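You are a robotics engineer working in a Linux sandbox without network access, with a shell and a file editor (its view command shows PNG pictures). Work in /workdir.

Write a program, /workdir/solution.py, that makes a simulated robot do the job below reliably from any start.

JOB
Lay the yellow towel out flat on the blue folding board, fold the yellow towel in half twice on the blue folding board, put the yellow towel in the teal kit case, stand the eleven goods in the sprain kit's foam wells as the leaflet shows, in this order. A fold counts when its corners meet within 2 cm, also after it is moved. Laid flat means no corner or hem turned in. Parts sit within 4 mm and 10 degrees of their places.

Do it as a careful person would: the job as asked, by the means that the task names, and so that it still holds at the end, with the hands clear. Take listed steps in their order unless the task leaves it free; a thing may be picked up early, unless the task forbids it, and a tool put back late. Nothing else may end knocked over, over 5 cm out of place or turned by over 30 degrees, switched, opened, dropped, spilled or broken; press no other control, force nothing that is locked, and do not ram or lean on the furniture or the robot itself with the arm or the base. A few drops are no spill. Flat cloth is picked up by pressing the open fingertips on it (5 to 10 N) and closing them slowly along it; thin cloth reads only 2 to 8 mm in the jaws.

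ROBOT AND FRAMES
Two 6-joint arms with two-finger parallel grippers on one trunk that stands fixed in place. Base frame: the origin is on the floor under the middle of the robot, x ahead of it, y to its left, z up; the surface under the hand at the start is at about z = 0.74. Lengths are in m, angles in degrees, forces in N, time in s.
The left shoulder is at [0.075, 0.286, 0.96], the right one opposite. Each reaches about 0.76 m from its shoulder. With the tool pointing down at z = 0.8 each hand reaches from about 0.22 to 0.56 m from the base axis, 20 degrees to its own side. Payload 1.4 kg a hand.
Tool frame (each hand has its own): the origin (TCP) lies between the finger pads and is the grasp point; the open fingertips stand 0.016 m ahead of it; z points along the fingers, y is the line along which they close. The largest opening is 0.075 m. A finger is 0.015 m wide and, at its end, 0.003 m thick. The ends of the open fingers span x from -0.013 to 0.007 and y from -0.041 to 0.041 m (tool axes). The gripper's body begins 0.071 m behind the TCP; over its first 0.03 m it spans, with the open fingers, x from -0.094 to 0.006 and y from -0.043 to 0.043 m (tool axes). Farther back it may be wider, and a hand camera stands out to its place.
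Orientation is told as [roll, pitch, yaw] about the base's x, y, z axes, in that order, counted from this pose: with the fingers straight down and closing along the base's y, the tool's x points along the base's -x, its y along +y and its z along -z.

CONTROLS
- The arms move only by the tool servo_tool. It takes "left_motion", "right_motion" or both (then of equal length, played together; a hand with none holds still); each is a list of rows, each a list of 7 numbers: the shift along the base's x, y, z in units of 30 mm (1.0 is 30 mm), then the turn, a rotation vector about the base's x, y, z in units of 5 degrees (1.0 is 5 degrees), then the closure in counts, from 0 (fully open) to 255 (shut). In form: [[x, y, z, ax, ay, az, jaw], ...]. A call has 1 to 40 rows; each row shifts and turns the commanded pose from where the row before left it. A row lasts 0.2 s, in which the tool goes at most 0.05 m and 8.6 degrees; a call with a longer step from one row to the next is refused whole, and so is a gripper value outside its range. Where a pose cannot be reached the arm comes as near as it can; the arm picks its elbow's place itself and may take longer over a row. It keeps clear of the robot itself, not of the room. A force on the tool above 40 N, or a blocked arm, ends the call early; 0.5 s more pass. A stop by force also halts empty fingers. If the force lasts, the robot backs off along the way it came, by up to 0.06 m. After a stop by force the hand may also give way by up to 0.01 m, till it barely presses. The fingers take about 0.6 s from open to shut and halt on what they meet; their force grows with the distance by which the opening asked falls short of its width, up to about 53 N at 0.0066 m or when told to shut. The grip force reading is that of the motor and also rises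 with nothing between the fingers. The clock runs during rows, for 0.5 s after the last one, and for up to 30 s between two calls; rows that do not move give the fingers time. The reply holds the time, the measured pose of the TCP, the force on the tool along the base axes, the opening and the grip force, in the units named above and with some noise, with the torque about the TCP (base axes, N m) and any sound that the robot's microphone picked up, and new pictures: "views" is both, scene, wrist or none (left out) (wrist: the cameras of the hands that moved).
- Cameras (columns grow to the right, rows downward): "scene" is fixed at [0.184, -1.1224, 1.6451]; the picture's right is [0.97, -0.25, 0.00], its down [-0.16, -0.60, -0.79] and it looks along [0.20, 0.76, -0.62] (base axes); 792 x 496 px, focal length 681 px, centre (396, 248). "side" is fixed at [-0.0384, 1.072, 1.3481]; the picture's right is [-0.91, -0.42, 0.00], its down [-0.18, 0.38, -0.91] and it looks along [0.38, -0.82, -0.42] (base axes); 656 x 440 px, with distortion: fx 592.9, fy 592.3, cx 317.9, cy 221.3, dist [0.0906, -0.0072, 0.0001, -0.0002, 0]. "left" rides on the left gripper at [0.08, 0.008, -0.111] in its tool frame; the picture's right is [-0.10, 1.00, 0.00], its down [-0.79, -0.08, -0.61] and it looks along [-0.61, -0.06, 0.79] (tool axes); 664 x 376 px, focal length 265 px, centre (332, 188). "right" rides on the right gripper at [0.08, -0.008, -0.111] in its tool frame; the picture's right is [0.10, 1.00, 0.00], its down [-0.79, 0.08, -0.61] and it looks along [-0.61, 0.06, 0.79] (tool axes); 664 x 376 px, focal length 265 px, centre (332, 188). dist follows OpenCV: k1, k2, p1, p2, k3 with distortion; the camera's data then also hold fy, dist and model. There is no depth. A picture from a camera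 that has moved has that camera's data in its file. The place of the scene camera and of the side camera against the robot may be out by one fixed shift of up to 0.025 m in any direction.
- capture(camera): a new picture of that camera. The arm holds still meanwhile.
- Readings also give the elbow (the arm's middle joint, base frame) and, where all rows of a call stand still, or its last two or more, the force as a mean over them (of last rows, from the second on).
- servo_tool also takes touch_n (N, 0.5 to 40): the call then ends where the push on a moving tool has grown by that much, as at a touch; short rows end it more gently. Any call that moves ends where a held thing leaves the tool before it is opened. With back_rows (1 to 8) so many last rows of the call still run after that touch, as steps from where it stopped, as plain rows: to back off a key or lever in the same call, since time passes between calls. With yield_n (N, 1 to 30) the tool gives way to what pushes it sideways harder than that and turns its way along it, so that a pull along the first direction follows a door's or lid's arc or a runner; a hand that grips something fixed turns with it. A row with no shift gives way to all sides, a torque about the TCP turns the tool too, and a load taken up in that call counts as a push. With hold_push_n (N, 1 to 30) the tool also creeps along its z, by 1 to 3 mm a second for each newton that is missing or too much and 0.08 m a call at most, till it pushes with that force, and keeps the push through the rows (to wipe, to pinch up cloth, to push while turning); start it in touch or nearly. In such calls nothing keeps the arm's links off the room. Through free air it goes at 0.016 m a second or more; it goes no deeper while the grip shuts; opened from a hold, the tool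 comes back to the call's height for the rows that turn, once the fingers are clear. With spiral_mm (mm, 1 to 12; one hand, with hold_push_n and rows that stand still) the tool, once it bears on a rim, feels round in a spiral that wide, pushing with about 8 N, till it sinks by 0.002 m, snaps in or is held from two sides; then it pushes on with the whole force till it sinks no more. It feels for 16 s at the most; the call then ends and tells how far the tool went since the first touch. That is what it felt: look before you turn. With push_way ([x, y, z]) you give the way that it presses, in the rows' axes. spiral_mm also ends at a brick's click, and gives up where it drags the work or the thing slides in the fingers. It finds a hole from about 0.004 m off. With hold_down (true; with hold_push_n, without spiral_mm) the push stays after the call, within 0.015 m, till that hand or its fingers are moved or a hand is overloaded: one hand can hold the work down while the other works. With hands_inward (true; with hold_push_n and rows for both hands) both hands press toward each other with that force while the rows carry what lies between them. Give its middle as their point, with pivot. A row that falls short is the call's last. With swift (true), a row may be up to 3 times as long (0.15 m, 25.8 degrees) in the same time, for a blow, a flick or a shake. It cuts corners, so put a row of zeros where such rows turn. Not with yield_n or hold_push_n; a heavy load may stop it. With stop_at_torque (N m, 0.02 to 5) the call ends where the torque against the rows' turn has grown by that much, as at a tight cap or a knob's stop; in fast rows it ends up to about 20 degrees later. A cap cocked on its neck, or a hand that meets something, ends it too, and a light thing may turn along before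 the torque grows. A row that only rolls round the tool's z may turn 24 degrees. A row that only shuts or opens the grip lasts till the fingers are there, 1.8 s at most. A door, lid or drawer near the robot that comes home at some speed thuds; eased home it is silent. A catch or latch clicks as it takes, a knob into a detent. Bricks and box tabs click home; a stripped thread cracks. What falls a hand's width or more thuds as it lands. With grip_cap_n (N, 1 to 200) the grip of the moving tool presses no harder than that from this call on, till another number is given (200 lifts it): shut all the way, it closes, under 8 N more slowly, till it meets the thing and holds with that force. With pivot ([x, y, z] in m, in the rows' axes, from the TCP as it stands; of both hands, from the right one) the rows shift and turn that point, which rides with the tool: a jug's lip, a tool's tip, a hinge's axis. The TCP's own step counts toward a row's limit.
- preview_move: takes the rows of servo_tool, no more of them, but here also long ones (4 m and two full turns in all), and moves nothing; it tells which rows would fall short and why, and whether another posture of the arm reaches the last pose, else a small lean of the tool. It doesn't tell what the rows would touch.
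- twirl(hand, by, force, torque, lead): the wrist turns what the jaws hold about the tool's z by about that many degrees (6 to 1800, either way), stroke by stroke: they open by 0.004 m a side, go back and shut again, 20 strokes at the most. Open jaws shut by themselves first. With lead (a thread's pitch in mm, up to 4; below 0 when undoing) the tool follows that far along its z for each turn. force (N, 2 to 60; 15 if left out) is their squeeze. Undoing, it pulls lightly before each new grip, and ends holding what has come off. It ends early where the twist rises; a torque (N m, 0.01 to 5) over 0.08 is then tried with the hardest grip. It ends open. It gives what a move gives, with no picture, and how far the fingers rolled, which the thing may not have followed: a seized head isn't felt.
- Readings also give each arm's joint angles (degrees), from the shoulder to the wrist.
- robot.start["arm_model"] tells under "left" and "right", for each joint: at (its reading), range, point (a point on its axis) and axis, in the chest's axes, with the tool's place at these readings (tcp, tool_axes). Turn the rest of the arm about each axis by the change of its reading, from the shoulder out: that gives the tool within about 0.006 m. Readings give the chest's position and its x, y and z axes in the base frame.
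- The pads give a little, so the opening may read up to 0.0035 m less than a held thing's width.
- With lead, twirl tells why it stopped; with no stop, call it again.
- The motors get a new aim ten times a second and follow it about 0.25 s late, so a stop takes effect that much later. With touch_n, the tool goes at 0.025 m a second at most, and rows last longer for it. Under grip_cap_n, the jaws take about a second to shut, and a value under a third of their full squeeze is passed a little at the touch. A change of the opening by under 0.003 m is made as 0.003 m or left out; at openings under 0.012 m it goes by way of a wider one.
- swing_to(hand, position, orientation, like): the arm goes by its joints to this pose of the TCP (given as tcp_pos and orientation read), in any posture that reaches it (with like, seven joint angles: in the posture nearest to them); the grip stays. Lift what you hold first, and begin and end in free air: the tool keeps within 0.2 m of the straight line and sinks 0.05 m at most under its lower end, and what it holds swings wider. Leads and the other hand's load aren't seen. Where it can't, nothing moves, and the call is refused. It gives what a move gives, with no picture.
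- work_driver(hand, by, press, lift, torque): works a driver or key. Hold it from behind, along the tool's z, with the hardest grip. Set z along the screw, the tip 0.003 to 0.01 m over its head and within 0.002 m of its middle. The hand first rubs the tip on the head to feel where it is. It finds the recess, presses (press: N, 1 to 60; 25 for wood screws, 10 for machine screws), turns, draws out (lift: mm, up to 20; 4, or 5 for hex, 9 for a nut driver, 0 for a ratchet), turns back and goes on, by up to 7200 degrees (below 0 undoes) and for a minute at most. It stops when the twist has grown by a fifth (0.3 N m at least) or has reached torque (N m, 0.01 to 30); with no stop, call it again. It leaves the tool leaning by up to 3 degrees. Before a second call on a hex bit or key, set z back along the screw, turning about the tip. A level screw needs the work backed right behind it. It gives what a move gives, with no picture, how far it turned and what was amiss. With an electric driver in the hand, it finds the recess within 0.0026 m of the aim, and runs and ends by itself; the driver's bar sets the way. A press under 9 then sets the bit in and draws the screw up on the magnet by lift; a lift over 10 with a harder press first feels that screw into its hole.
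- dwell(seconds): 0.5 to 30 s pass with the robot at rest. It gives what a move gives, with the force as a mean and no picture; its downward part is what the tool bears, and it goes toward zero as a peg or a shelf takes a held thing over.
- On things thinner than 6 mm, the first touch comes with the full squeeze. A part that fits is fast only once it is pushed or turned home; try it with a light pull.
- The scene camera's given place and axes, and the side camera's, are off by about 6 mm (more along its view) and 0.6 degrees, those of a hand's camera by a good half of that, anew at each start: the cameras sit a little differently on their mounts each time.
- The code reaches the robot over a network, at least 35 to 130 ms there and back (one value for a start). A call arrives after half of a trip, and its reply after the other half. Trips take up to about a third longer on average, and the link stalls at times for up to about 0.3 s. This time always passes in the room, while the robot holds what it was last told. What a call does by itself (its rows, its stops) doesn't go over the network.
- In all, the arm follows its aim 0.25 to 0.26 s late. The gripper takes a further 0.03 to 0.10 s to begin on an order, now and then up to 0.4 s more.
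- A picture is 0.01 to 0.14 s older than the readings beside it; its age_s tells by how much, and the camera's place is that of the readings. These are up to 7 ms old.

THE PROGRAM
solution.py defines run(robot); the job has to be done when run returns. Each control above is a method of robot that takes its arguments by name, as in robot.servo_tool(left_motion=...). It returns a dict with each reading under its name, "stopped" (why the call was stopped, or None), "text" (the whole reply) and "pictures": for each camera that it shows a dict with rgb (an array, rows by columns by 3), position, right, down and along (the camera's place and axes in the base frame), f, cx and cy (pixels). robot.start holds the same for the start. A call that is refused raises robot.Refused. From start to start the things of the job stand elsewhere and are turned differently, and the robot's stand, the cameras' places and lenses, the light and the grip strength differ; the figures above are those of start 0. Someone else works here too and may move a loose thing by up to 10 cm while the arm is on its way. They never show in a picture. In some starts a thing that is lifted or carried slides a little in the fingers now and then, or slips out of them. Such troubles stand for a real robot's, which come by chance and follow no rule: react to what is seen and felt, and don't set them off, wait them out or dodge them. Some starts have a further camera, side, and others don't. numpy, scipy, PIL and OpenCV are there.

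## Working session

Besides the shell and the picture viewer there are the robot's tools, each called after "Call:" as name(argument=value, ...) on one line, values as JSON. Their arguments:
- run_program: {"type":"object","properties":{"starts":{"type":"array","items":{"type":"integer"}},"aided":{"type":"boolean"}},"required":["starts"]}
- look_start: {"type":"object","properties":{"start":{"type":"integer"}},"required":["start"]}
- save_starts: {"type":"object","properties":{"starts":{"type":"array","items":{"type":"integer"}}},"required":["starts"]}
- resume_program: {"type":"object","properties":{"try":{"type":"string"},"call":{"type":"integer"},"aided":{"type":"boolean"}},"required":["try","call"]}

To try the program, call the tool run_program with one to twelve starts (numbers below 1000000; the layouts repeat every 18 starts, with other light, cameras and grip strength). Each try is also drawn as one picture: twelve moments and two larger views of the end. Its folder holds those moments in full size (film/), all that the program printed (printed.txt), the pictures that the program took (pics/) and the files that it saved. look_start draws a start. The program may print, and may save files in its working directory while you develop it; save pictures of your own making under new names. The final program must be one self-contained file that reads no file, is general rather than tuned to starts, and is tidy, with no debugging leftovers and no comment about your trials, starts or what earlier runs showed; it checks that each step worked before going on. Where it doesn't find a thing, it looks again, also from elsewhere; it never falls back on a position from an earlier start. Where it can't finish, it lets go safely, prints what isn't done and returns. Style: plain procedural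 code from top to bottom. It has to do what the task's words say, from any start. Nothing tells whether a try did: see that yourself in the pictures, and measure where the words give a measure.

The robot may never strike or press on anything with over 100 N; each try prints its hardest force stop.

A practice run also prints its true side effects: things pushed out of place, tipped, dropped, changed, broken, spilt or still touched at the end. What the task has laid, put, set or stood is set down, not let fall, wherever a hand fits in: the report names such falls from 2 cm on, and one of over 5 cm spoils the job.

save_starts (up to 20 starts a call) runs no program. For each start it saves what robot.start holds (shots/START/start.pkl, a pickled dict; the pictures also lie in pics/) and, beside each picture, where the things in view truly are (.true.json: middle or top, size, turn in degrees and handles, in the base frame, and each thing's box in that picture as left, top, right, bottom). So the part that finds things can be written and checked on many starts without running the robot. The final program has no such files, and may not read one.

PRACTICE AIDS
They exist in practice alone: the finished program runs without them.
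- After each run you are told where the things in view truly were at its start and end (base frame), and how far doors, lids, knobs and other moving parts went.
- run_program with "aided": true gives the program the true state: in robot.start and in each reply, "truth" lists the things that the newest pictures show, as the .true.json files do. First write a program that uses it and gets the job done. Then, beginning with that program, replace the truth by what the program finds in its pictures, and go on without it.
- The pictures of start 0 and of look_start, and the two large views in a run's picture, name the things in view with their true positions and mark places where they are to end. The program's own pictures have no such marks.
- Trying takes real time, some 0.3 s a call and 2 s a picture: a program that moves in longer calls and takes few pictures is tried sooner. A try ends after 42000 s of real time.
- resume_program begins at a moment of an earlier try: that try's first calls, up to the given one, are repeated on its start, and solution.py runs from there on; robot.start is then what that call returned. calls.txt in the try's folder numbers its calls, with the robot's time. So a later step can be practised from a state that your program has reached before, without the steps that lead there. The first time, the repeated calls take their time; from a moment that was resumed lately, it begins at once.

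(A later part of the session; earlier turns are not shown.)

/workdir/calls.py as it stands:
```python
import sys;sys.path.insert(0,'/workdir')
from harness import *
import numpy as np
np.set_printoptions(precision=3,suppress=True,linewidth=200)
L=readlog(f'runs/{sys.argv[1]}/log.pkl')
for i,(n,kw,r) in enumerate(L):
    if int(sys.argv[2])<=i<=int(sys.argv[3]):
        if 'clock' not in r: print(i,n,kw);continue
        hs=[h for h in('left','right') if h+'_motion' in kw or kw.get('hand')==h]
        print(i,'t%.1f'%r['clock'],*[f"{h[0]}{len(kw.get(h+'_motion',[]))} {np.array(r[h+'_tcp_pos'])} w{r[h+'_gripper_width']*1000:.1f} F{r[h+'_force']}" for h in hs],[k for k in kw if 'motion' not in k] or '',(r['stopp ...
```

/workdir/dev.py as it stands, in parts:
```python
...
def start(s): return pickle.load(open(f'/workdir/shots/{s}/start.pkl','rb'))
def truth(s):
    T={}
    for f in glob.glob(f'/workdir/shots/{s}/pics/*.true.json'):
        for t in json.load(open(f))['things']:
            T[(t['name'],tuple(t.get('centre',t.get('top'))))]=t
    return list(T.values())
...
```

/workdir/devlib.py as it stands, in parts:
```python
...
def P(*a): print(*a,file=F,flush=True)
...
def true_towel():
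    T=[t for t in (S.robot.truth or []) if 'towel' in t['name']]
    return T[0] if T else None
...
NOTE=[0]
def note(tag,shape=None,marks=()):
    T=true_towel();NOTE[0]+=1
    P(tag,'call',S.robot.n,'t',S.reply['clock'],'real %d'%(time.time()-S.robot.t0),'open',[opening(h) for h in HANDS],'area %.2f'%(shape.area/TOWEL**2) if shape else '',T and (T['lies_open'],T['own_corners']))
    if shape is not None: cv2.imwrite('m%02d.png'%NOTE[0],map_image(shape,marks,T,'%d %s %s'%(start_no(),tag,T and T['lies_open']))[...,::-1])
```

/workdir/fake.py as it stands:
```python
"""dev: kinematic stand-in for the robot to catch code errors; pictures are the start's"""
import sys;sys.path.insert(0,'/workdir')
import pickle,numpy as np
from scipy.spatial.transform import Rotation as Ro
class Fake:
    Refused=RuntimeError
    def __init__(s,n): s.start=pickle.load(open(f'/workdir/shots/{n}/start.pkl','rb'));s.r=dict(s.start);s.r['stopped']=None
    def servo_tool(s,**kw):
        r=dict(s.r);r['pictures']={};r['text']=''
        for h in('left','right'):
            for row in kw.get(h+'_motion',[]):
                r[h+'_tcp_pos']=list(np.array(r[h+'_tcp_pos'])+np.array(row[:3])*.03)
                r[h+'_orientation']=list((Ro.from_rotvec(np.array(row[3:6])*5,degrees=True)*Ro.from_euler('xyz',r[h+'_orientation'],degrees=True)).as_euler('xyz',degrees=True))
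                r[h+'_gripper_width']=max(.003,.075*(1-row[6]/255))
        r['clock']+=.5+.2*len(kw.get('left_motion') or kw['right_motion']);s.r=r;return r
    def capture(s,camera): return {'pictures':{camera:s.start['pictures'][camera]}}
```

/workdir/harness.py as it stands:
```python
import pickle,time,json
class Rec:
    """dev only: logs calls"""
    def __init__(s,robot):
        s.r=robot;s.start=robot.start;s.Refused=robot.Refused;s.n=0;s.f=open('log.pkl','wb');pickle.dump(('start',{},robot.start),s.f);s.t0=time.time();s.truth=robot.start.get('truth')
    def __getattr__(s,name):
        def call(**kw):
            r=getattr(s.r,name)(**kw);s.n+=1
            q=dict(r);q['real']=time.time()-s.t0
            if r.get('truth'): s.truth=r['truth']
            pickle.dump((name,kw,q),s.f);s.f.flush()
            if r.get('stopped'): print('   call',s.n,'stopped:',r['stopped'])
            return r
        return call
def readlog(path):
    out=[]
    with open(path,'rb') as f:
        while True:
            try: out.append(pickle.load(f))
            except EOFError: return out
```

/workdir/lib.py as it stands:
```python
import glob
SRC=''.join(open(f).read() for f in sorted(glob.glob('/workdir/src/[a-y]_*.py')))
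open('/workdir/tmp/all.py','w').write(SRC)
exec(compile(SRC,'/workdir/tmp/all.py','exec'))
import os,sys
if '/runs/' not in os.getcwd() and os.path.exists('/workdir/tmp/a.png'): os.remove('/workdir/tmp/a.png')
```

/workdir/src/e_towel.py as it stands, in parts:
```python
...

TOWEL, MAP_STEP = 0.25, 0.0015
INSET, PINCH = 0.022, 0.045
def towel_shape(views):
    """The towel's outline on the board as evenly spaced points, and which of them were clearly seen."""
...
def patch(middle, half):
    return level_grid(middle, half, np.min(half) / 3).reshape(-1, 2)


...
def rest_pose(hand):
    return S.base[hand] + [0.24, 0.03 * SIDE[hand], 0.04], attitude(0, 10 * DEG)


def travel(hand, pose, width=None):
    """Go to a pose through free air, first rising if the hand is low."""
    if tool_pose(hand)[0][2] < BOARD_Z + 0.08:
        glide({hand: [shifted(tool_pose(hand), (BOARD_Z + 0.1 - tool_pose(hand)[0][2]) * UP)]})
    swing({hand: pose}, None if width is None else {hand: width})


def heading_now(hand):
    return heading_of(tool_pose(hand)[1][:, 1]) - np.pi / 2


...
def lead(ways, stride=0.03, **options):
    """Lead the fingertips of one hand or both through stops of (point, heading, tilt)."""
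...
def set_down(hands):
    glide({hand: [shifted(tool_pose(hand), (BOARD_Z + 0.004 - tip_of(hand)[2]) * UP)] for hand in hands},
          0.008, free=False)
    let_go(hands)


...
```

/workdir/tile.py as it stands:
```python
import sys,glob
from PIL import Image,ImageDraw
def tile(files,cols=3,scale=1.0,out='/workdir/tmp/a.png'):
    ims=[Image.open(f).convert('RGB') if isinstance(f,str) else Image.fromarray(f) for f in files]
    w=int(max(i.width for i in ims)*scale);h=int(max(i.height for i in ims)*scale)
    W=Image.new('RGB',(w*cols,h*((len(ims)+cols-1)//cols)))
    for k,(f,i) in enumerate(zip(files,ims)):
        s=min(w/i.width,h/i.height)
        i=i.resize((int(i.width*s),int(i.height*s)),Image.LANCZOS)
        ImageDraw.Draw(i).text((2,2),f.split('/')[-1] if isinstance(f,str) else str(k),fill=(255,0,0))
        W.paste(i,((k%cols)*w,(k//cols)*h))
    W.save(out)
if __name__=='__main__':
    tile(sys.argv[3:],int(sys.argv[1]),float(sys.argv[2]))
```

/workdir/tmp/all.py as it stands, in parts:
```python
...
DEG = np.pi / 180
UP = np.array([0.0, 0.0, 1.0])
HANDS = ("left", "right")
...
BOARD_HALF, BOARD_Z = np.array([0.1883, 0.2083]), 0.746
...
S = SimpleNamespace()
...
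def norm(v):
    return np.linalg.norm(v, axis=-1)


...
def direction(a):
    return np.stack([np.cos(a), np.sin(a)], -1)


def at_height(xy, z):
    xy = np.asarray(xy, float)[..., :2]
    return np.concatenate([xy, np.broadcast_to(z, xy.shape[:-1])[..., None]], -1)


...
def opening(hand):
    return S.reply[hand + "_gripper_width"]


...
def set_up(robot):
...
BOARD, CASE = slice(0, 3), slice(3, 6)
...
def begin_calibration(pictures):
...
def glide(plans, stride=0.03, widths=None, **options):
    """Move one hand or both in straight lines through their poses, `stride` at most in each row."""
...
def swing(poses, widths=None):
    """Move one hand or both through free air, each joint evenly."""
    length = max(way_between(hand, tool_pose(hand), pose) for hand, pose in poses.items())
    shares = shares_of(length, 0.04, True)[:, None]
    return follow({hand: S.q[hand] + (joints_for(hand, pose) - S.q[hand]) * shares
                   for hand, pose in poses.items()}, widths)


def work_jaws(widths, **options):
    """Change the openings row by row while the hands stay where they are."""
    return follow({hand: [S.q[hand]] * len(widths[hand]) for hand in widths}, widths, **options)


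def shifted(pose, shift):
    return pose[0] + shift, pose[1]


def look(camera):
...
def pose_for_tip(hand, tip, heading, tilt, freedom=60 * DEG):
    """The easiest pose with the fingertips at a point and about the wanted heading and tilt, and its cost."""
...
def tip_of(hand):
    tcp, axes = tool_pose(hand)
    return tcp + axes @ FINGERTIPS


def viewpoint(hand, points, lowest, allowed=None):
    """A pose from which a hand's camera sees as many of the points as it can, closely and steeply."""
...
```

View /workdir/tmp/a.png

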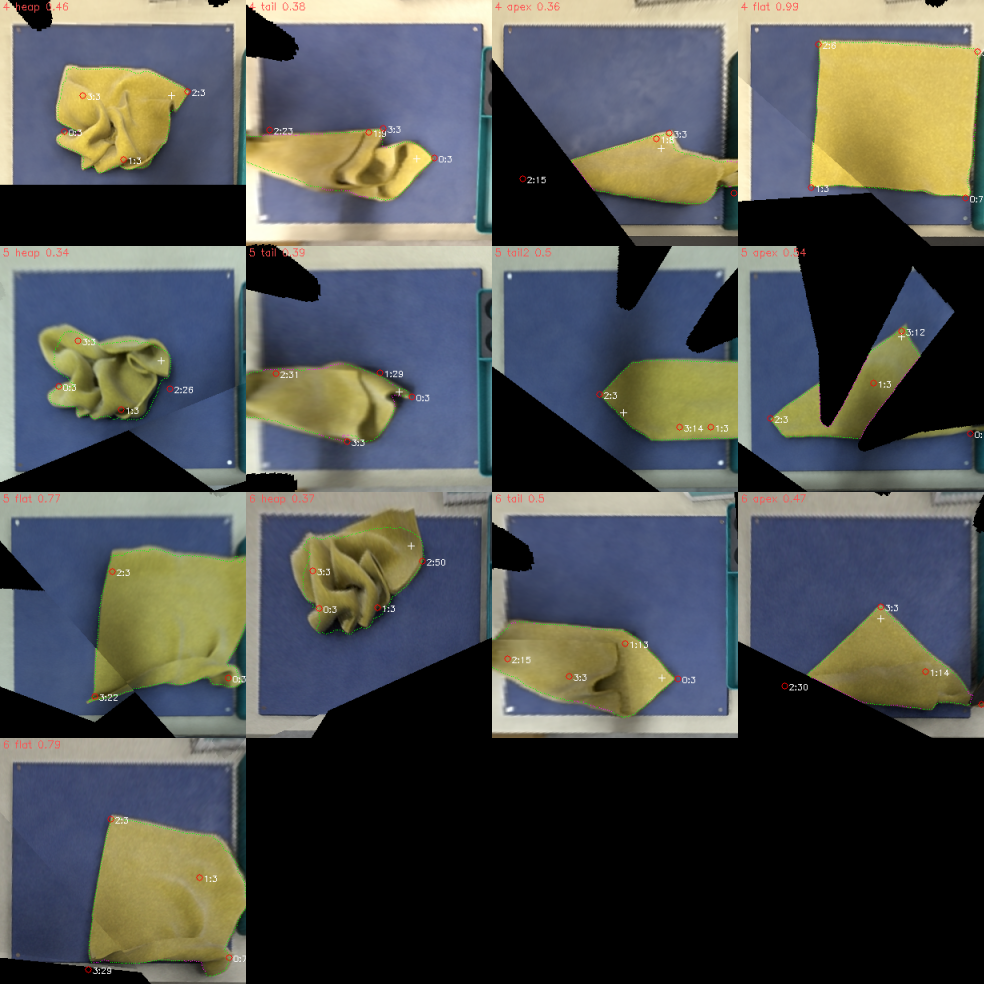

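```bash
cd /workdir && tail -5 runs/005_start4/calls.txt && head -3 runs/005_start4/calls.txt && cat >> devlib.py <<'EOF'
def snapshot(path=None):
    d={k:v for k,v in S.__dict__.items() if k!='robot'};d['_truth']=S.robot.truth;d['_n']=S.robot.n
    d['reply']={k:v for k,v in d['reply'].items() if k not in('pictures','arm_model')}
    pickle.dump(d,open(path or 'snap%03d.pkl'%S.robot.n,'wb'));P('snapshot',S.robot.n)
def restore(robot,path):
    S.__dict__.clear();d=pickle.load(open('/workdir/runs/'+path,'rb'));S.robot=robot;robot.truth=d.pop('_truth');robot.n=d.pop('_n');S.__dict__.update(d)
def run_no(): return int(os.path.basename(os.getcwd()).split('_')[0])
EOF
mkdir -p tmp/runs/r_start4 && cat > tmp/replay.py <<'EOF'
import sys,os;sys.path.insert(0,'/workdir')
from harness import *
L=readlog('/workdir/runs/005_start4/log.pkl')
class R:
    Refused=RuntimeError
    def __init__(s): s.start=L[0][2];s.i=0
    def __getattr__(s,n):
        def f(**kw):
            s.i+=1;assert L[s.i][0]==n,(s.i,n);return L[s.i][2]
        return f
os.chdir('/workdir/tmp/runs/r_start4')
M={'__name__':'m'};exec(open('/workdir/runs/005_start4/solution.py').read(),M);M['run'](R());M['snapshot']('/workdir/runs/005_start4/snap041.pkl')
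print(open('dev.txt').read()[-400:],len(L));print(L[-1][2].keys())
EOF
python3 tmp/replay.py; python3 - <<'EOF'
import sys;sys.path.insert(0,'/workdir')
from dev import *
for s in range(18):
    T=truth(s);b=[t for t in T if 'board' in t['name']];c=[t for t in T if 'case' in t['name']][0];w=[t for t in T if 'towel' in t['name'] and 'goal' not in t['name']][0]
    print(s,b and b[0].get('centre'),c['centre'],c.get('turn'),w['centre'],w.get('lies_open'))
print(w)
EOF
```

```text
37 106.9 s servo_tool
38 109.3 s servo_tool
39 109.4 s capture
40 113.7 s servo_tool
41 113.7 s capture
1 3.1 s servo_tool
2 6.2 s servo_tool
3 6.3 s capture
ay([167.,  15., 243.,  48.]), 0.0023), ('right', array([ 33., 142., 359., 128.]), 0.0046)]
span 0.13555492021221768
   sheet [('left', array([220.,  16., 262., 347.]), 0.0023), ('right', array([ 31., 190., 356., 249.]), 0.0046)]
flat call 41 t 113.7 real 1 open [0.0404, 0.0406] area 1.32 (0.99, [[0.265, 0.054, 0.753], [0.285, 0.343, 0.749], [0.553, 0.33, 0.752], [0.54, 0.031, 0.748]])
snapshot 41
 42
dict_keys(['stopped', 'text', 'taken', 'truth', 'pictures', 'real'])Traceback (most recent call last):
  File "<stdin>", line 5, in <module>
KeyError: 'centre'
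```

```bash
cd /workdir && python3 - <<'EOF'
import sys;sys.path.insert(0,'/workdir')
from dev import *
for t in truth(0):
    if any(k in t['name'] for k in('board','case','towel')): print(t)
EOF
python3 - <<'EOF'
import sys;sys.path.insert(0,'/workdir')
exec(open('/workdir/lib.py').read())
from dev import start,truth
from types import SimpleNamespace as N
for s in range(18):
    st=start(s);set_up(N(start=st));begin_calibration(st['pictures']);print(s,S.x[BOARD].round(3),S.x[CASE].round(3),'side' in st['pictures'])
EOF
```

```text
{'name': 'yellow towel', 'centre': [0.484, 0.161, 0.764], 'corners': [[0.57, 0.229, 0.75], [0.454, 0.264, 0.762], [0.468, 0.025, 0.749], [0.509, 0.034, 0.759]], 'top_z': 0.798, 'own_corners': [[0.491, 0.249, 0.749], [0.431, 0.143, 0.748], [0.468, 0.025, 0.749], [0.57, 0.229, 0.75]], 'lies_open': 0.35, 'box': [335, 160, 495, 231]}
{'name': 'blue folding board', 'top': [0.455, 0.2, 0.746], 'size': [0.416, 0.376], 'yaw': -90.0}
{'name': 'teal kit case', 'top': [0.385, -0.151, 0.744], 'size': [0.212, 0.204], 'yaw': -89.0}
{'name': 'teal kit case', 'centre': [0.447, -0.149, 0.752], 'size': [0.222, 0.338, 0.024], 'yaw': -89.0, 'tilt': 0, 'foot_top_z': [0.74, 0.764], 'box': [101, 80, 313, 254]}
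0 [0.455 0.199 0.006] [ 0.45  -0.149  0.028] True
1 [0.405 0.249 0.002] [ 0.391 -0.11   0.119] True
2 [0.457 0.346 0.004] [ 0.441  0.006 -0.081] True
3 [ 0.358  0.35  -0.004] [0.321 0.025 0.015] True
4 [ 0.405  0.246 -0.   ] [ 0.368 -0.082 -0.039] True
5 [0.4   0.201 0.012] [ 0.377 -0.128  0.024] True
6 [ 0.458  0.3   -0.014] [ 0.485 -0.032 -0.009] True
7 [ 0.363  0.351 -0.001] [ 0.353  0.028 -0.001] True
8 [ 0.356  0.246 -0.004] [ 0.336 -0.093  0.016] True
9 [ 0.455  0.295 -0.   ] [ 0.428 -0.083  0.014] True
10 [0.452 0.348 0.005] [ 0.453  0.005 -0.032] True
11 [ 0.36   0.297 -0.008] [ 0.326 -0.034 -0.042] True
12 [ 0.408  0.246 -0.006] [ 0.417 -0.092 -0.1  ] True
13 [0.452 0.249 0.003] [ 0.442 -0.099  0.064] True
14 [0.455 0.296 0.001] [ 0.458 -0.051 -0.171] True
15 [0.356 0.302 0.007] [ 0.37  -0.035  0.022] True
16 [0.403 0.248 0.009] [ 0.388 -0.092 -0.023] True
17 [0.404 0.349 0.002] [ 0.403 -0.005  0.014] True
```

```bash
cd /workdir && sed -i 's/^TOWEL, MAP_STEP = 0.25, 0.0015/TOWEL, MAP_STEP = 0.285, 0.0015/' src/e_towel.py && cat >> devlib.py <<'EOF'
def shot(cam,tag):
    p=S.robot.capture(camera=cam)['pictures'][cam];NOTE[0]+=1;im=np.ascontiguousarray(p['rgb'][...,::-1])
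    if cam in HANDS: im=im[68:,178:486]
    cv2.putText(im,'%d %s %s'%(run_no(),cam,tag),(3,12),0,.42,(80,80,255));cv2.imwrite('m%02d.png'%NOTE[0],im)
def corners(): return np.array(true_towel()['own_corners'])
def grips(tag,hands):
    P('  ',tag,[(h,np.sort((norm(corners()-tip_of(h))*1000).round())[:2],opening(h)) for h in hands])
EOF
cat > solution.py <<'EOF'
import sys,os;sys.path.insert(0,'/workdir')
exec(open('/workdir/lib.py').read());exec(open('/workdir/devlib.py').read())
def pinch2(spots,width,push=7):
    poses={h:pose_for_tip(h,at_height(xy,BOARD_Z+.005),hd,10*DEG)[0] for h,(xy,hd) in spots.items()};H=list(poses)
    swing({h:shifted(p,.07*UP) for h,p in poses.items()},{h:width for h in H})
    glide({h:[shifted(p,.012*UP)] for h,p in poses.items()},.02)
    glide({h:[p] for h,p in poses.items()},.005,free=False)
    P('landed',[((tip_of(h)-at_height(spots[h][0],BOARD_Z))*1000).round(1) for h in H],[round(heading_now(h)/DEG) for h in H])
    work_jaws({h:np.r_[[width]*4,np.linspace(width,0,8),0] for h in H},hold_push_n=push,push_way=[0,0,-1])
    P('closed',[((tip_of(h)-at_height(spots[h][0],BOARD_Z))*1000).round(1) for h in H],S.reply['stopped'])
    for h in H: shot(h,'closed')
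    grips('closed',H)
def top(tag):
    swing({'right':rest_pose('right')});travel('left',viewpoint('left',at_height(patch(corners().mean(0),.15),BOARD_Z),BOARD_Z+.12),.075)
    note(tag,towel_shape([look('left')]));snapshot()
def arc(a,b,h0,h1,high,t0=15,t1=15):
    return [(at_height(a+(b-a)*s,BOARD_Z+z),h0+(h1-h0)*s,(t0+(t1-t0)*s)*DEG) for s,z in((.08,.035),(.3,.8*high),(.5,high),(.75,.75*high),(.93,.035),(1,.014))]
def job(v):
    NR,NL,FL,FR=corners()[:,:2];d=lambda a:direction(a*DEG)
    if v==0:
        sp={'right':(FR+.015*d(135),45*DEG),'left':(FL+.015*d(-135),-45*DEG)};pinch2(sp,.04)
        lead({'right':arc(sp['right'][0],NR+.012*d(45),45*DEG,110*DEG,.1),'left':arc(sp['left'][0],NL+.012*d(-45),-45*DEG,-70*DEG,.1)},.025)
    if v==1:
        sp={'right':(NR+.025*d(45),45*DEG),'left':(NL+.025*d(-45),-45*DEG)};pinch2(sp,.035)
        lead({'right':arc(sp['right'][0],FR+.02*d(135),45*DEG,45*DEG,.1),'left':arc(sp['left'][0],FL+.02*d(-135),-45*DEG,-45*DEG,.1)},.025)
    if v==2:
        sp={'right':(NR+[.01,.015],90*DEG),'left':(NL+[.01,-.015],90*DEG)};pinch2(sp,.035)
        lead({'right':arc(sp['right'][0],FR+[-.005,.015],90*DEG,70*DEG,.1),'left':arc(sp['left'][0],FL+[-.005,-.015],90*DEG,90*DEG,.1)},.025)
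    if v==3:
        sp={'right':(NR+.025*d(45),45*DEG),'left':(NL+.025*d(-45),-45*DEG)};pinch2(sp,.04)
        span=norm(sp['right'][0]-sp['left'][0]);y={'right':.075,'left':.075+span};hd={'right':45*DEG,'left':-45*DEG}
        go=lambda st,stride=.03:lead({h:[(np.array([x,y[h],BOARD_Z+z]),hd[h],15*DEG) for x,z in st] for h in HANDS},stride)
        go([(.32,.1),(.36,.29),(.26,.29),(.27,.25),(.44,.13)]);shot('scene','half');P(corners())
        x=corners()[2:,0].mean()+.018
        go([(x+.07,.09),(x+.015,.035),(x,.014)],.025)
    for h in HANDS: shot(h,'end')
    grips('end',HANDS);set_down(HANDS);top('fold1')
def run(robot):
    restore(Rec(robot),'005_start4/snap041.pkl');P(os.getcwd())
    try: job((run_no()-6)%4)
    except Exception: P(traceback.format_exc()[-600:]);P(S.reply['stopped'],S.reply['text'][:300])
EOF
cat > tmp/dryr.py <<'EOF'
import sys,os;sys.path.insert(0,'/workdir')
import fake,pickle
snap=sys.argv[1]
for n in map(int,sys.argv[2:]):
    d=f'/workdir/tmp/runs/{n:03d}_start4';os.makedirs(d,exist_ok=True);os.chdir(d)
    M={'__name__':'m'};exec(compile(open('/workdir/solution.py').read(),'solution.py','exec'),M)
    f=fake.Fake(4);f.r=dict(pickle.load(open('/workdir/runs/'+snap,'rb'))['reply'])
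    M['look']=lambda c:M['make_view']('scene',f.start['pictures']['scene'])
    M['run'](f);print(n,open('dev.txt').read()[-500:])
EOF
python3 tmp/dryr.py 005_start4/snap041.pkl 6 7 8 9
```

```text
6 mp/runs/006_start4
landed [array([ 6. ,  3.4, 10.1]), array([-2.6, -1.4,  1.3])] [45, -45]
closed [array([ 6. ,  3.4, 10.1]), array([-2.6, -1.4,  1.3])] None
   closed [('right', array([ 17., 271.]), 0.003), ('left', array([ 18., 256.]), 0.003)]
   end [('left', array([ 21., 260.]), 0.003), ('right', array([  2., 274.]), 0.003)]
fold1 call 55 t 140.3 real 0 open [0.075, 0.04] area 0.53 (0.99, [[0.265, 0.054, 0.753], [0.285, 0.343, 0.749], [0.553, 0.33, 0.752], [0.54, 0.031, 0.748]])
snapshot 55

7 /007_start4
landed [array([3.3, 6. , 8.3]), array([-0.7, -2.1,  4.4])] [45, -45]
closed [array([3.3, 6. , 8.3]), array([-0.7, -2.1,  4.4])] None
   closed [('right', array([ 32., 258.]), 0.003), ('left', array([ 26., 251.]), 0.003)]
   end [('left', array([ 16., 268.]), 0.003), ('right', array([ 15., 261.]), 0.003)]
fold1 call 55 t 140.70000000000002 real 0 open [0.075, 0.04] area 0.53 (0.99, [[0.265, 0.054, 0.753], [0.285, 0.343, 0.749], [0.553, 0.33, 0.752], [0.54, 0.031, 0.748]])
snapshot 55

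8 uns/008_start4
landed [array([2.8, 6.1, 8. ]), array([9.4, 0.5, 7.9])] [-270, -269]
closed [array([2.8, 6.1, 8. ]), array([9.4, 0.5, 7.9])] None
   closed [('right', array([ 25., 266.]), 0.003), ('left', array([ 25., 249.]), 0.003)]
   end [('left', array([ 20., 255.]), 0.003), ('right', array([  8., 269.]), 0.003)]
fold1 call 55 t 141.10000000000002 real 0 open [0.075, 0.04] area 0.53 (0.99, [[0.265, 0.054, 0.753], [0.285, 0.343, 0.749], [0.553, 0.33, 0.752], [0.54, 0.031, 0.748]])
snapshot 55

9 45, -45]
closed [array([3.3, 6. , 8.3]), array([-0.7, -2.1,  4.4])] None
   closed [('right', array([ 32., 258.]), 0.003), ('left', array([ 26., 251.]), 0.003)]
[[0.265 0.054 0.753]
 [0.285 0.343 0.749]
 [0.553 0.33  0.752]
 [0.54  0.031 0.748]]
   end [('left', array([  4., 267.]), 0.003), ('right', array([ 46., 255.]), 0.003)]
fold1 call 57 t 147.6 real 0 open [0.075, 0.04] area 0.53 (0.99, [[0.265, 0.054, 0.753], [0.285, 0.343, 0.749], [0.553, 0.33, 0.752], [0.54, 0.031, 0.748]])
snapshot 57
```

Call:
resume_program(try="005_start4", call=41, aided=true)

```text
start 4: the program ran to its end; ended at 147 s after 15 calls; force stops 0; side effects: none; picture: runs/006_start4/film.png
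truly, at the start (base frame, m): yellow towel middle [0.395, 0.272, 0.763], its own corners [[0.387, 0.357, 0.749], [0.334, 0.247, 0.749], [0.462, 0.127, 0.749], [0.454, 0.323, 0.749]], 46% lying open; blue folding board top [0.405, 0.25, 0.746], turned -90.0 degrees; teal kit case top [0.306, -0.077, 0.744], turned -92.0 degrees; teal kit case middle [0.369, -0.079, 0.752], turned -92.0 degrees; beige crepe bandage middle [0.325, -0.295, 0.765], turned 122.0 degrees; beige crepe bandage middle [0.508, -0.339, 0.765], turned -109.0 degrees; blue spray can middle [0.382, -0.46, 0.785], turned -139.0 degrees; green balm jar middle [0.579, -0.245, 0.76], turned 69.0 degrees; white strapping roll middle [0.578, -0.456, 0.752], turned -117.0 degrees; white strapping roll middle [0.403, -0.375, 0.752], turned 60.0 degrees; red plaster box middle [0.239, -0.337, 0.767], turned 135.0 degrees; pink saline vial middle [0.337, -0.406, 0.766], turned 150.0 degrees; pink saline vial middle [0.277, -0.49, 0.766], turned -40.0 degrees; pink saline vial middle [0.662, -0.318, 0.766], turned 133.0 degrees; pink saline vial middle [0.643, -0.359, 0.766], turned 125.0 degrees
truly, at the end (base frame, m): yellow towel middle [0.336, 0.186, 0.753], its own corners [[0.248, 0.055, 0.751], [0.304, 0.345, 0.749], [0.285, 0.334, 0.754], [0.258, 0.046, 0.768]], 52% lying open; blue folding board top [0.405, 0.25, 0.746], turned -90.0 degrees; teal kit case top [0.306, -0.077, 0.744], turned -92.0 degrees; teal kit case middle [0.369, -0.079, 0.752], turned -92.0 degrees; beige crepe bandage middle [0.325, -0.295, 0.765], turned 122.0 degrees; beige crepe bandage middle [0.508, -0.339, 0.765], turned -109.0 degrees; blue spray can middle [0.382, -0.46, 0.785], turned -139.0 degrees; green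 balm jar middle [0.579, -0.245, 0.76], turned 69.0 degrees; white strapping roll middle [0.578, -0.456, 0.752], turned -117.0 degrees; white strapping roll middle [0.403, -0.375, 0.752], turned 60.0 degrees; red plaster box middle [0.239, -0.337, 0.767], turned 135.0 degrees; pink saline vial middle [0.337, -0.406, 0.766], turned 150.0 degrees; pink saline vial middle [0.277, -0.49, 0.766], turned -40.0 degrees; pink saline vial middle [0.662, -0.318, 0.766], turned 133.0 degrees; pink saline vial middle [0.643, -0.359, 0.766], turned 125.0 degrees
```

Call:
resume_program(try="005_start4", call=41, aided=true)

```text
start 4: the program ran to its end; ended at 159 s after 15 calls; force stops 0; side effects: none; picture: runs/007_start4/film.png
truly, at the start (base frame, m): yellow towel middle [0.395, 0.272, 0.763], its own corners [[0.387, 0.357, 0.749], [0.334, 0.247, 0.749], [0.462, 0.127, 0.749], [0.454, 0.323, 0.749]], 46% lying open; blue folding board top [0.405, 0.25, 0.746], turned -90.0 degrees; teal kit case top [0.306, -0.077, 0.744], turned -92.0 degrees; teal kit case middle [0.369, -0.079, 0.752], turned -92.0 degrees; beige crepe bandage middle [0.325, -0.295, 0.765], turned 122.0 degrees; beige crepe bandage middle [0.508, -0.339, 0.765], turned -109.0 degrees; blue spray can middle [0.382, -0.46, 0.785], turned -139.0 degrees; green balm jar middle [0.579, -0.245, 0.76], turned 69.0 degrees; white strapping roll middle [0.578, -0.456, 0.752], turned -117.0 degrees; white strapping roll middle [0.403, -0.375, 0.752], turned 60.0 degrees; red plaster box middle [0.239, -0.337, 0.767], turned 135.0 degrees; pink saline vial middle [0.337, -0.406, 0.766], turned 150.0 degrees; pink saline vial middle [0.277, -0.49, 0.766], turned -40.0 degrees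; pink saline vial middle [0.662, -0.318, 0.766], turned 133.0 degrees; pink saline vial middle [0.643, -0.359, 0.766], turned 125.0 degrees
truly, at the end (base frame, m): yellow towel middle [0.411, 0.185, 0.749], its own corners [[0.279, 0.04, 0.753], [0.266, 0.325, 0.749], [0.541, 0.337, 0.752], [0.546, 0.038, 0.749]], 98% lying open; blue folding board top [0.405, 0.25, 0.746], turned -90.0 degrees; teal kit case top [0.306, -0.077, 0.744], turned -92.0 degrees; teal kit case middle [0.369, -0.079, 0.752], turned -92.0 degrees; beige crepe bandage middle [0.325, -0.295, 0.765], turned 122.0 degrees; beige crepe bandage middle [0.508, -0.339, 0.765], turned -109.0 degrees; blue spray can middle [0.382, -0.46, 0.785], turned -139.0 degrees; green balm jar middle [0.579, -0.245, 0.76], turned 69.0 degrees; white strapping roll middle [0.578, -0.456, 0.752], turned -117.0 degrees; white strapping roll middle [0.403, -0.375, 0.752], turned 60.0 degrees; red plaster box middle [0.239, -0.337, 0.767], turned 135.0 degrees; pink saline vial middle [0.337, -0.406, 0.766], turned 150.0 degrees; pink saline vial middle [0.277, -0.49, 0.766], turned -40.0 degrees; pink saline vial middle [0.662, -0.318, 0.766], turned 133.0 degrees; pink saline vial middle [0.643, -0.359, 0.766], turned 125.0 degrees
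   call 48 stopped: stopped in row 3 (left hand): the held thing left the tool; the commanded pose is now the measured one
```

Call:
resume_program(try="005_start4", call=41, aided=true)

```text
start 4: the program ran to its end; ended at 153 s after 15 calls; force stops 0; side effects: none; picture: runs/008_start4/film.png
truly, at the start (base frame, m): yellow towel middle [0.395, 0.272, 0.763], its own corners [[0.387, 0.357, 0.749], [0.334, 0.247, 0.749], [0.462, 0.127, 0.749], [0.454, 0.323, 0.749]], 46% lying open; blue folding board top [0.405, 0.25, 0.746], turned -90.0 degrees; teal kit case top [0.306, -0.077, 0.744], turned -92.0 degrees; teal kit case middle [0.369, -0.079, 0.752], turned -92.0 degrees; beige crepe bandage middle [0.325, -0.295, 0.765], turned 122.0 degrees; beige crepe bandage middle [0.508, -0.339, 0.765], turned -109.0 degrees; blue spray can middle [0.382, -0.46, 0.785], turned -139.0 degrees; green balm jar middle [0.579, -0.245, 0.76], turned 69.0 degrees; white strapping roll middle [0.578, -0.456, 0.752], turned -117.0 degrees; white strapping roll middle [0.403, -0.375, 0.752], turned 60.0 degrees; red plaster box middle [0.239, -0.337, 0.767], turned 135.0 degrees; pink saline vial middle [0.337, -0.406, 0.766], turned 150.0 degrees; pink saline vial middle [0.277, -0.49, 0.766], turned -40.0 degrees; pink saline vial middle [0.662, -0.318, 0.766], turned 133.0 degrees; pink saline vial middle [0.643, -0.359, 0.766], turned 125.0 degrees
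truly, at the end (base frame, m): yellow towel middle [0.485, 0.185, 0.753], its own corners [[0.548, 0.036, 0.754], [0.561, 0.329, 0.762], [0.55, 0.327, 0.75], [0.529, 0.033, 0.749]], 52% lying open; blue folding board top [0.405, 0.25, 0.746], turned -90.0 degrees; teal kit case top [0.306, -0.077, 0.744], turned -92.0 degrees; teal kit case middle [0.369, -0.079, 0.752], turned -92.0 degrees; beige crepe bandage middle [0.325, -0.295, 0.765], turned 122.0 degrees; beige crepe bandage middle [0.508, -0.339, 0.765], turned -109.0 degrees; blue spray can middle [0.382, -0.46, 0.785], turned -139.0 degrees; green balm jar middle [0.579, -0.245, 0.76], turned 69.0 degrees; white strapping roll middle [0.578, -0.456, 0.752], turned -117.0 degrees; white strapping roll middle [0.403, -0.375, 0.752], turned 60.0 degrees; red plaster box middle [0.239, -0.337, 0.767], turned 135.0 degrees; pink saline vial middle [0.337, -0.406, 0.766], turned 150.0 degrees; pink saline vial middle [0.277, -0.49, 0.766], turned -40.0 degrees; pink saline vial middle [0.662, -0.318, 0.766], turned 133.0 degrees; pink saline vial middle [0.643, -0.359, 0.766], turned 125.0 degrees
```

Call:
resume_program(try="005_start4", call=41, aided=true)

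```text
start 4: the program ran to its end; ended at 154 s after 18 calls; force stops 0; side effects: none; picture: runs/009_start4/film.png
truly, at the start (base frame, m): yellow towel middle [0.395, 0.272, 0.763], its own corners [[0.387, 0.357, 0.749], [0.334, 0.247, 0.749], [0.462, 0.127, 0.749], [0.454, 0.323, 0.749]], 46% lying open; blue folding board top [0.405, 0.25, 0.746], turned -90.0 degrees; teal kit case top [0.306, -0.077, 0.744], turned -92.0 degrees; teal kit case middle [0.369, -0.079, 0.752], turned -92.0 degrees; beige crepe bandage middle [0.325, -0.295, 0.765], turned 122.0 degrees; beige crepe bandage middle [0.508, -0.339, 0.765], turned -109.0 degrees; blue spray can middle [0.382, -0.46, 0.785], turned -139.0 degrees; green balm jar middle [0.579, -0.245, 0.76], turned 69.0 degrees; white strapping roll middle [0.578, -0.456, 0.752], turned -117.0 degrees; white strapping roll middle [0.403, -0.375, 0.752], turned 60.0 degrees; red plaster box middle [0.239, -0.337, 0.767], turned 135.0 degrees; pink saline vial middle [0.337, -0.406, 0.766], turned 150.0 degrees; pink saline vial middle [0.277, -0.49, 0.766], turned -40.0 degrees; pink saline vial middle [0.662, -0.318, 0.766], turned 133.0 degrees; pink saline vial middle [0.643, -0.359, 0.766], turned 125.0 degrees
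truly, at the end (base frame, m): yellow towel middle [0.545, 0.171, 0.755], its own corners [[0.558, 0.048, 0.758], [0.439, 0.194, 0.75], [0.551, 0.321, 0.753], [0.527, 0.032, 0.748]], 43% lying open; blue folding board top [0.405, 0.25, 0.746], turned -90.0 degrees; teal kit case top [0.306, -0.077, 0.744], turned -92.0 degrees; teal kit case middle [0.369, -0.079, 0.752], turned -92.0 degrees; beige crepe bandage middle [0.325, -0.295, 0.765], turned 122.0 degrees; beige crepe bandage middle [0.508, -0.339, 0.765], turned -109.0 degrees; blue spray can middle [0.382, -0.46, 0.785], turned -139.0 degrees; green balm jar middle [0.579, -0.245, 0.76], turned 69.0 degrees; white strapping roll middle [0.578, -0.456, 0.752], turned -117.0 degrees; white strapping roll middle [0.403, -0.375, 0.752], turned 60.0 degrees; red plaster box middle [0.239, -0.337, 0.767], turned 135.0 degrees; pink saline vial middle [0.337, -0.406, 0.766], turned 150.0 degrees; pink saline vial middle [0.277, -0.49, 0.766], turned -40.0 degrees; pink saline vial middle [0.662, -0.318, 0.766], turned 133.0 degrees; pink saline vial middle [0.643, -0.359, 0.766], turned 125.0 degrees
   call 48 stopped: stopped in row 4 (left hand): the held thing left the tool; the commanded pose is now the measured one
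```

```bash
cd /workdir && for r in 006 007 008 009; do echo == $r; stat -c '%y %n' runs/${r}_start4/solution.py runs/${r}_start4/film.png | cut -c12-19 | tr '\n' ' '; cat runs/${r}_start4/dev.txt; done; cat > maps.py <<'EOF'
import sys,glob,cv2,numpy as np,os
run=sys.argv[1];sc=float(sys.argv[2]);cols=int(sys.argv[3]);ims=[]
if os.path.exists('tmp/a.png'): os.remove('tmp/a.png')
for s in sys.argv[4:]:
    s,_,sel=s.partition(':')
    for f in sorted(glob.glob(f'runs/{run}_start{s}/m*.png' if run!='-' else f'runs/{s}_start*/m*.png'))[slice(*[int(x) if x else None for x in sel.split(':')]) if sel else slice(None)]:
        ims.append(cv2.resize(cv2.resize(cv2.imread(f),(308,308)),None,fx=sc,fy=sc,interpolation=cv2.INTER_AREA))
ims+=[ims[0]*0]*(-len(ims)%cols)
cv2.imwrite('tmp/a.png',np.vstack([np.hstack(ims[i:i+cols]) for i in range(0,len(ims),cols)]))
EOF
python3 maps.py - 1 5 006 007 008 009
```

```text
== 006
03:44:24 00:00:00 /workdir/runs/006_start4
landed [array([3.3, 2.2, 8.7]), array([ 0.4, -2. ,  3.9])] [45, -45]
closed [array([16.7, 18.5,  1.7]), array([ 0.6, -2.6,  1.7])] None
   closed [('right', array([  2., 256.]), 0.0034), ('left', array([  9., 255.]), 0.0023)]
   end [('left', array([10., 20.]), 0.0022), ('right', array([10., 31.]), 0.0032)]
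fold1 call 56 t 147.2 real 310 open [0.075, 0.0403] area 0.56 (0.52, [[0.248, 0.055, 0.751], [0.304, 0.345, 0.749], [0.285, 0.334, 0.754], [0.258, 0.046, 0.768]])
snapshot 56
== 007
04:04:39 00:00:00 /workdir/runs/007_start4
landed [array([-0.3, -0.4,  5.4]), array([-0.6, -0.9,  5. ])] [45, -45]
closed [array([2.7, 4.9, 3.3]), array([ 0.6, -2. ,  1.9])] None
   closed [('right', array([ 26., 252.]), 0.0057), ('left', array([ 27., 249.]), 0.0039)]
   end [('left', array([ 67., 225.]), 0.0), ('right', array([ 27., 229.]), 0.0055)]
fold1 call 56 t 158.7 real 388 open [0.075, 0.0403] area 0.94 (0.98, [[0.279, 0.04, 0.753], [0.266, 0.325, 0.749], [0.541, 0.337, 0.752], [0.546, 0.038, 0.749]])
snapshot 56
== 008
04:12:17 00:00:00 /workdir/runs/008_start4
landed [array([0.7, 0.3, 5.3]), array([-0.4, -0.3,  5.2])] [-269, 90]
closed [array([7. , 2.8, 3.3]), array([9.9, 1.7, 1.4])] None
   closed [('right', array([ 16., 255.]), 0.0049), ('left', array([ 13., 251.]), 0.0052)]
   end [('left', array([14., 21.]), 0.0049), ('right', array([13., 21.]), 0.0049)]
fold1 call 56 t 152.8 real 350 open [0.075, 0.0398] area 0.45 (0.52, [[0.548, 0.036, 0.754], [0.561, 0.329, 0.762], [0.55, 0.327, 0.75], [0.529, 0.033, 0.749]])
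snapshot 56
== 009
04:18:50 00:00:00 /workdir/runs/009_start4
landed [array([-0.4,  0.3,  5.7]), array([0.7, 0.8, 5.7])] [45, -45]
closed [array([3.8, 7.9, 3.6]), array([0.5, 0. , 1.9])] None
   closed [('right', array([ 25., 247.]), 0.0059), ('left', array([ 27., 245.]), 0.0055)]
[[0.284 0.052 0.793]
 [0.271 0.333 0.75 ]
 [0.549 0.33  0.752]
 [0.529 0.032 0.748]]
   end [('left', array([ 18., 184.]), 0.0), ('right', array([25., 54.]), 0.0057)]
fold1 call 59 t 153.8 real 252 open [0.075, 0.0396] area 0.52 (0.43, [[0.558, 0.048, 0.758], [0.439, 0.194, 0.75], [0.551, 0.321, 0.753], [0.527, 0.032, 0.748]])
snapshot 59
```

View /workdir/tmp/a.png

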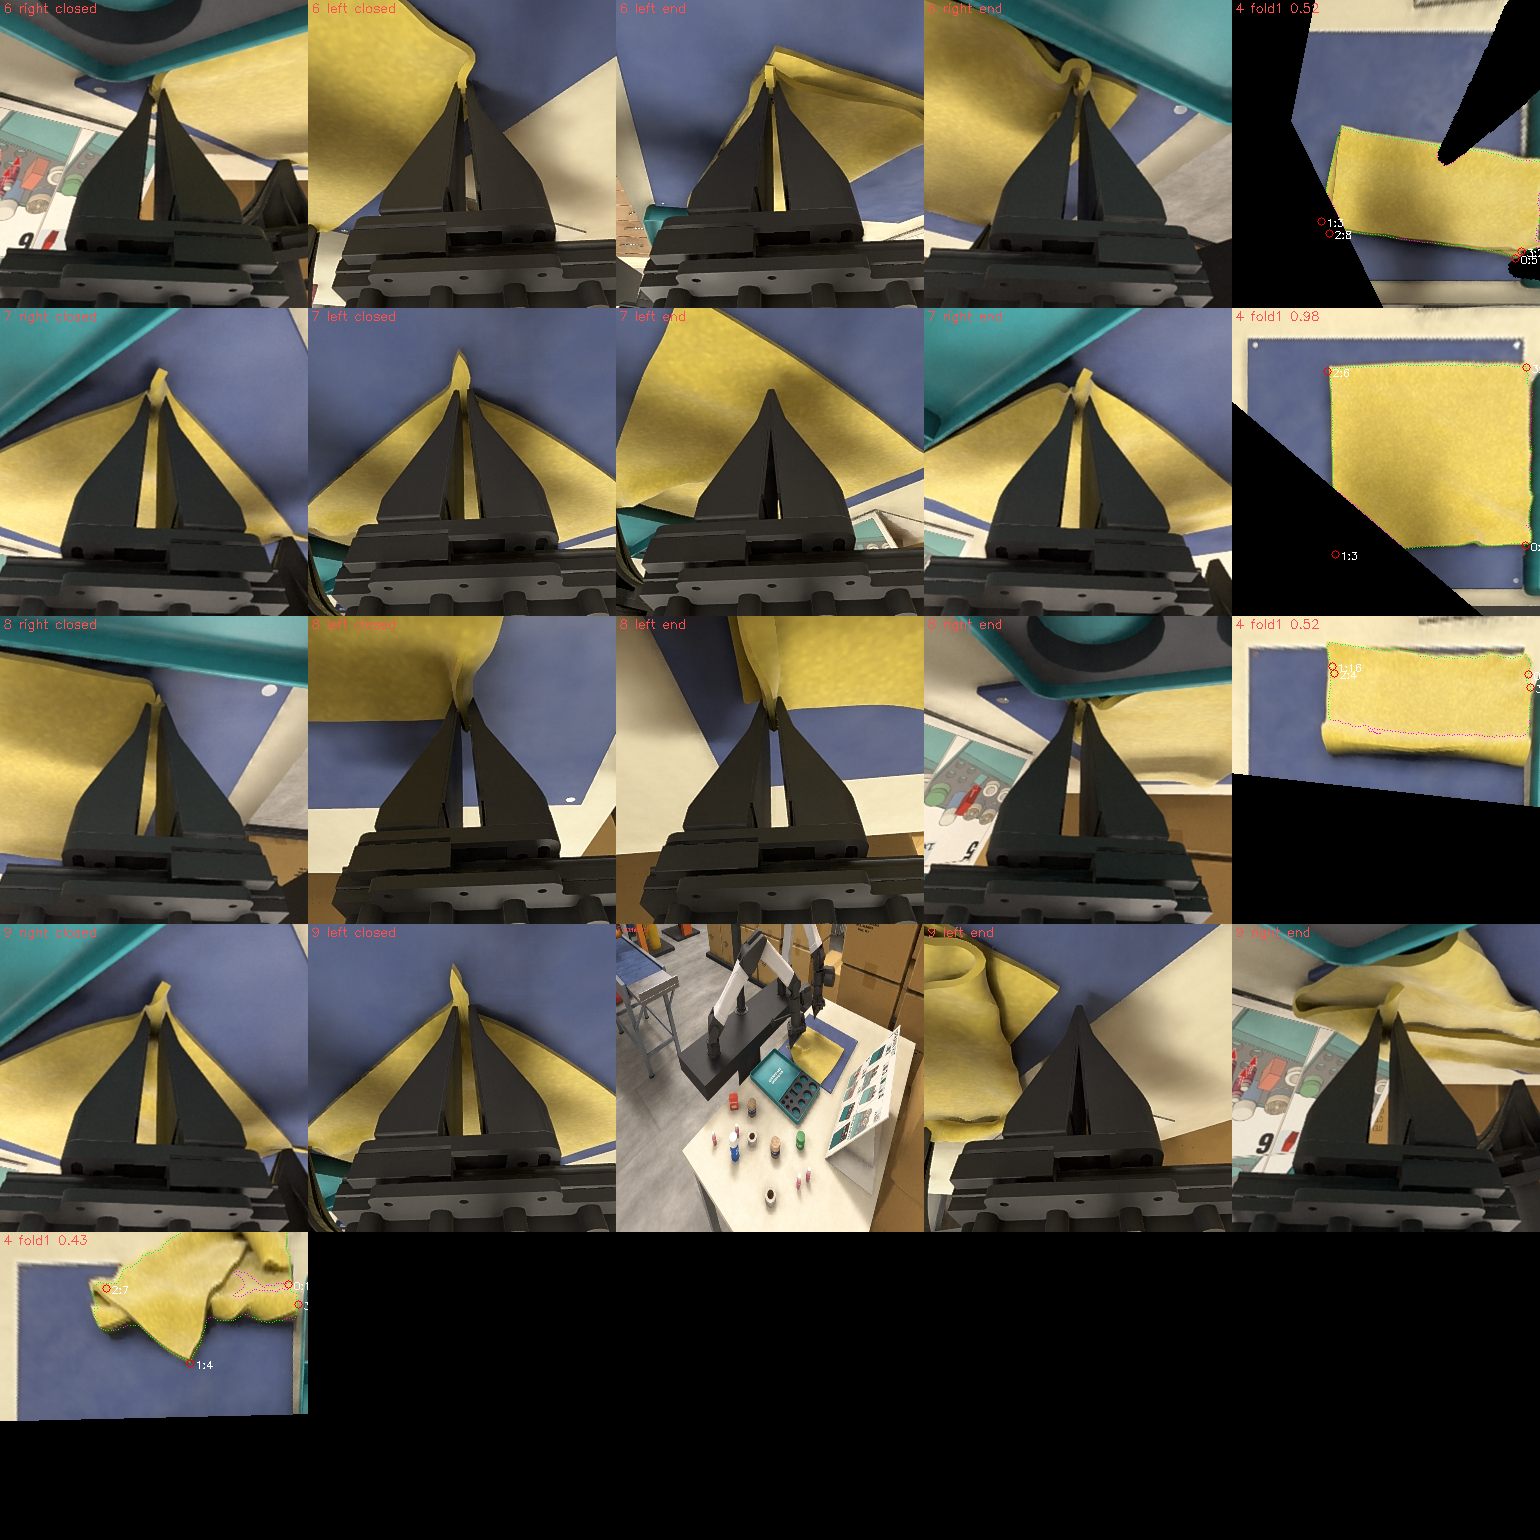

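```bash
cd /workdir
python3 calls.py 007_start4 0 20; python3 calls.py 006_start4 0 20 | cut -c1-170; python3 - <<'EOF'
import sys;sys.path.insert(0,'/workdir')
from harness import *
import numpy as np,cv2
ims=[]
for r in('006','008'):
    L=readlog(f'/workdir/runs/{r}_start4/log.pkl');p=L[-1][2]['pictures']['left'];ims.append(p['rgb']);print(p['position'],p['along'],p.get('age_s'))
cv2.imwrite('/workdir/tmp/a.png',np.hstack(ims)[...,::-1])
EOF
```

```text
0 t113.7  
1 t117.7 l17 [0.301 0.325 0.84 ] w35.4 F[-0.4, -1.0, 2.4] r17 [0.279 0.079 0.846] w35.5 F[-3.5, -8.0, -0.2]  
2 t119.7 l7 [0.303 0.327 0.781] w35.4 F[1.2, 0.0, 2.5] r7 [0.281 0.08  0.781] w35.5 F[0.7, 0.5, 1.6]  
3 t121.3 l5 [0.303 0.325 0.769] w35.4 F[-0.5, 1.7, 2.5] r5 [0.281 0.079 0.771] w35.5 F[-0.4, 0.0, 3.0]  
4 t130.2 l13 [0.304 0.324 0.766] w3.9 F[-0.8, 0.0, 9.6] r13 [0.283 0.084 0.769] w5.7 F[-1.6, -2.0, 10.5] ['hold_push_n', 'push_way'] 
5 capture {'camera': 'right'}
6 capture {'camera': 'left'}
7 t132.3 l23 [0.33  0.327 0.803] w0.0 F[0.2, 0.1, 0.1] r23 [0.305 0.067 0.786] w5.5 F[0.8, 0.5, 0.5]  stopped in row 3 (left hand): the held thing left the tool; 
8 capture {'camera': 'left'}
9 capture {'camera': 'right'}
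10 t134.3 l7 [0.327 0.327 0.768] w0.0 F[0.1, 0.6, 3.4] r7 [0.305 0.066 0.771] w5.5 F[0.2, 0.4, 3.2]  
11 t150.3 l4 [0.33  0.327 0.767] w39.9 F[0.3, 0.2, 5.2] r4 [0.305 0.066 0.77 ] w40.3 F[-1.4, -1.5, 6.3]  
12 t152.4 l8 [0.326 0.329 0.845] w40.0 F[0.5, -1.1, -2.7] r8 [0.301 0.061 0.843] w40.3 F[0.3, -0.6, -2.6]  
13 t156.0 r15 [ 0.3   -0.328  1.011] w40.3 F[4.5, -0.3, 1.6]  
14 t158.7 l10 [0.218 0.321 1.022] w75.0 F[1.8, -1.9, -2.7]  
15 capture {'camera': 'left'}
0 t113.7  
1 t117.9 l18 [0.542 0.322 0.845] w40.4 F[-8.1, -0.8, 0.0] r18 [0.526 0.043 0.85 ] w40.6 F[-6.8, -5.1, -0.6]  
2 t119.7 l6 [0.545 0.322 0.78 ] w40.4 F[-0.3, -1.2, 1.8] r6 [0.526 0.045 0.785] w40.6 F[0.2, 0.3, 2.8]  
3 t121.0 l4 [0.543 0.321 0.766] w40.4 F[-2.7, 0.2, 2.3] r4 [0.529 0.047 0.777] w40.6 F[1.0, 1.0, 2.2]  
4 t129.8 l13 [0.543 0.321 0.764] w2.3 F[-5.4, 0.5, 9.2] r13 [0.541 0.062 0.77 ] w3.4 F[-4.1, -3.1, 9.5] ['hold_push_n', 'push_way'] 
5 capture {'camera': 'right'}
6 capture {'camera': 'left'}
7 t135.7 l26 [0.294 0.325 0.77 ] w2.2 F[1.5, -1.6, 18.1] r26 [0.279 0.073 0.775] w3.2 F[2.9, 1.5, 17.1]  
8 capture {'camera': 'left'}
9 capture {'camera': 'right'}
10 t136.8 l2 [0.294 0.325 0.77 ] w2.2 F[0.5, -1.1, 18.6] r2 [0.279 0.073 0.774] w3.2 F[2.3, -0.3, 18.4]  
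11 t138.5 l4 [0.293 0.325 0.768] w39.6 F[-1.0, -1.9, 19.2] r4 [0.279 0.076 0.771] w40.0 F[1.1, -0.3, 16.3]  
12 t140.7 l8 [0.289 0.334 0.84 ] w40.0 F[0.7, -1.1, -2.8] r8 [0.258 0.046 0.819] w40.3 F[0.2, -0.6, -2.6]  
13 t144.8 r18 [ 0.283 -0.336  0.995] w40.3 F[3.3, 0.5, 0.8]  
14 t147.2 l9 [0.217 0.277 0.89 ] w75.0 F[1.9, 1.4, 2.4]  
15 capture {'camera': 'left'}
[0.1461 0.3832 0.9383] [ 0.5193 -0.7877 -0.3314] 0.037
[0.0484 0.1749 0.9903] [ 9.965e-01  1.000e-04 -8.360e-02] 0.044
```

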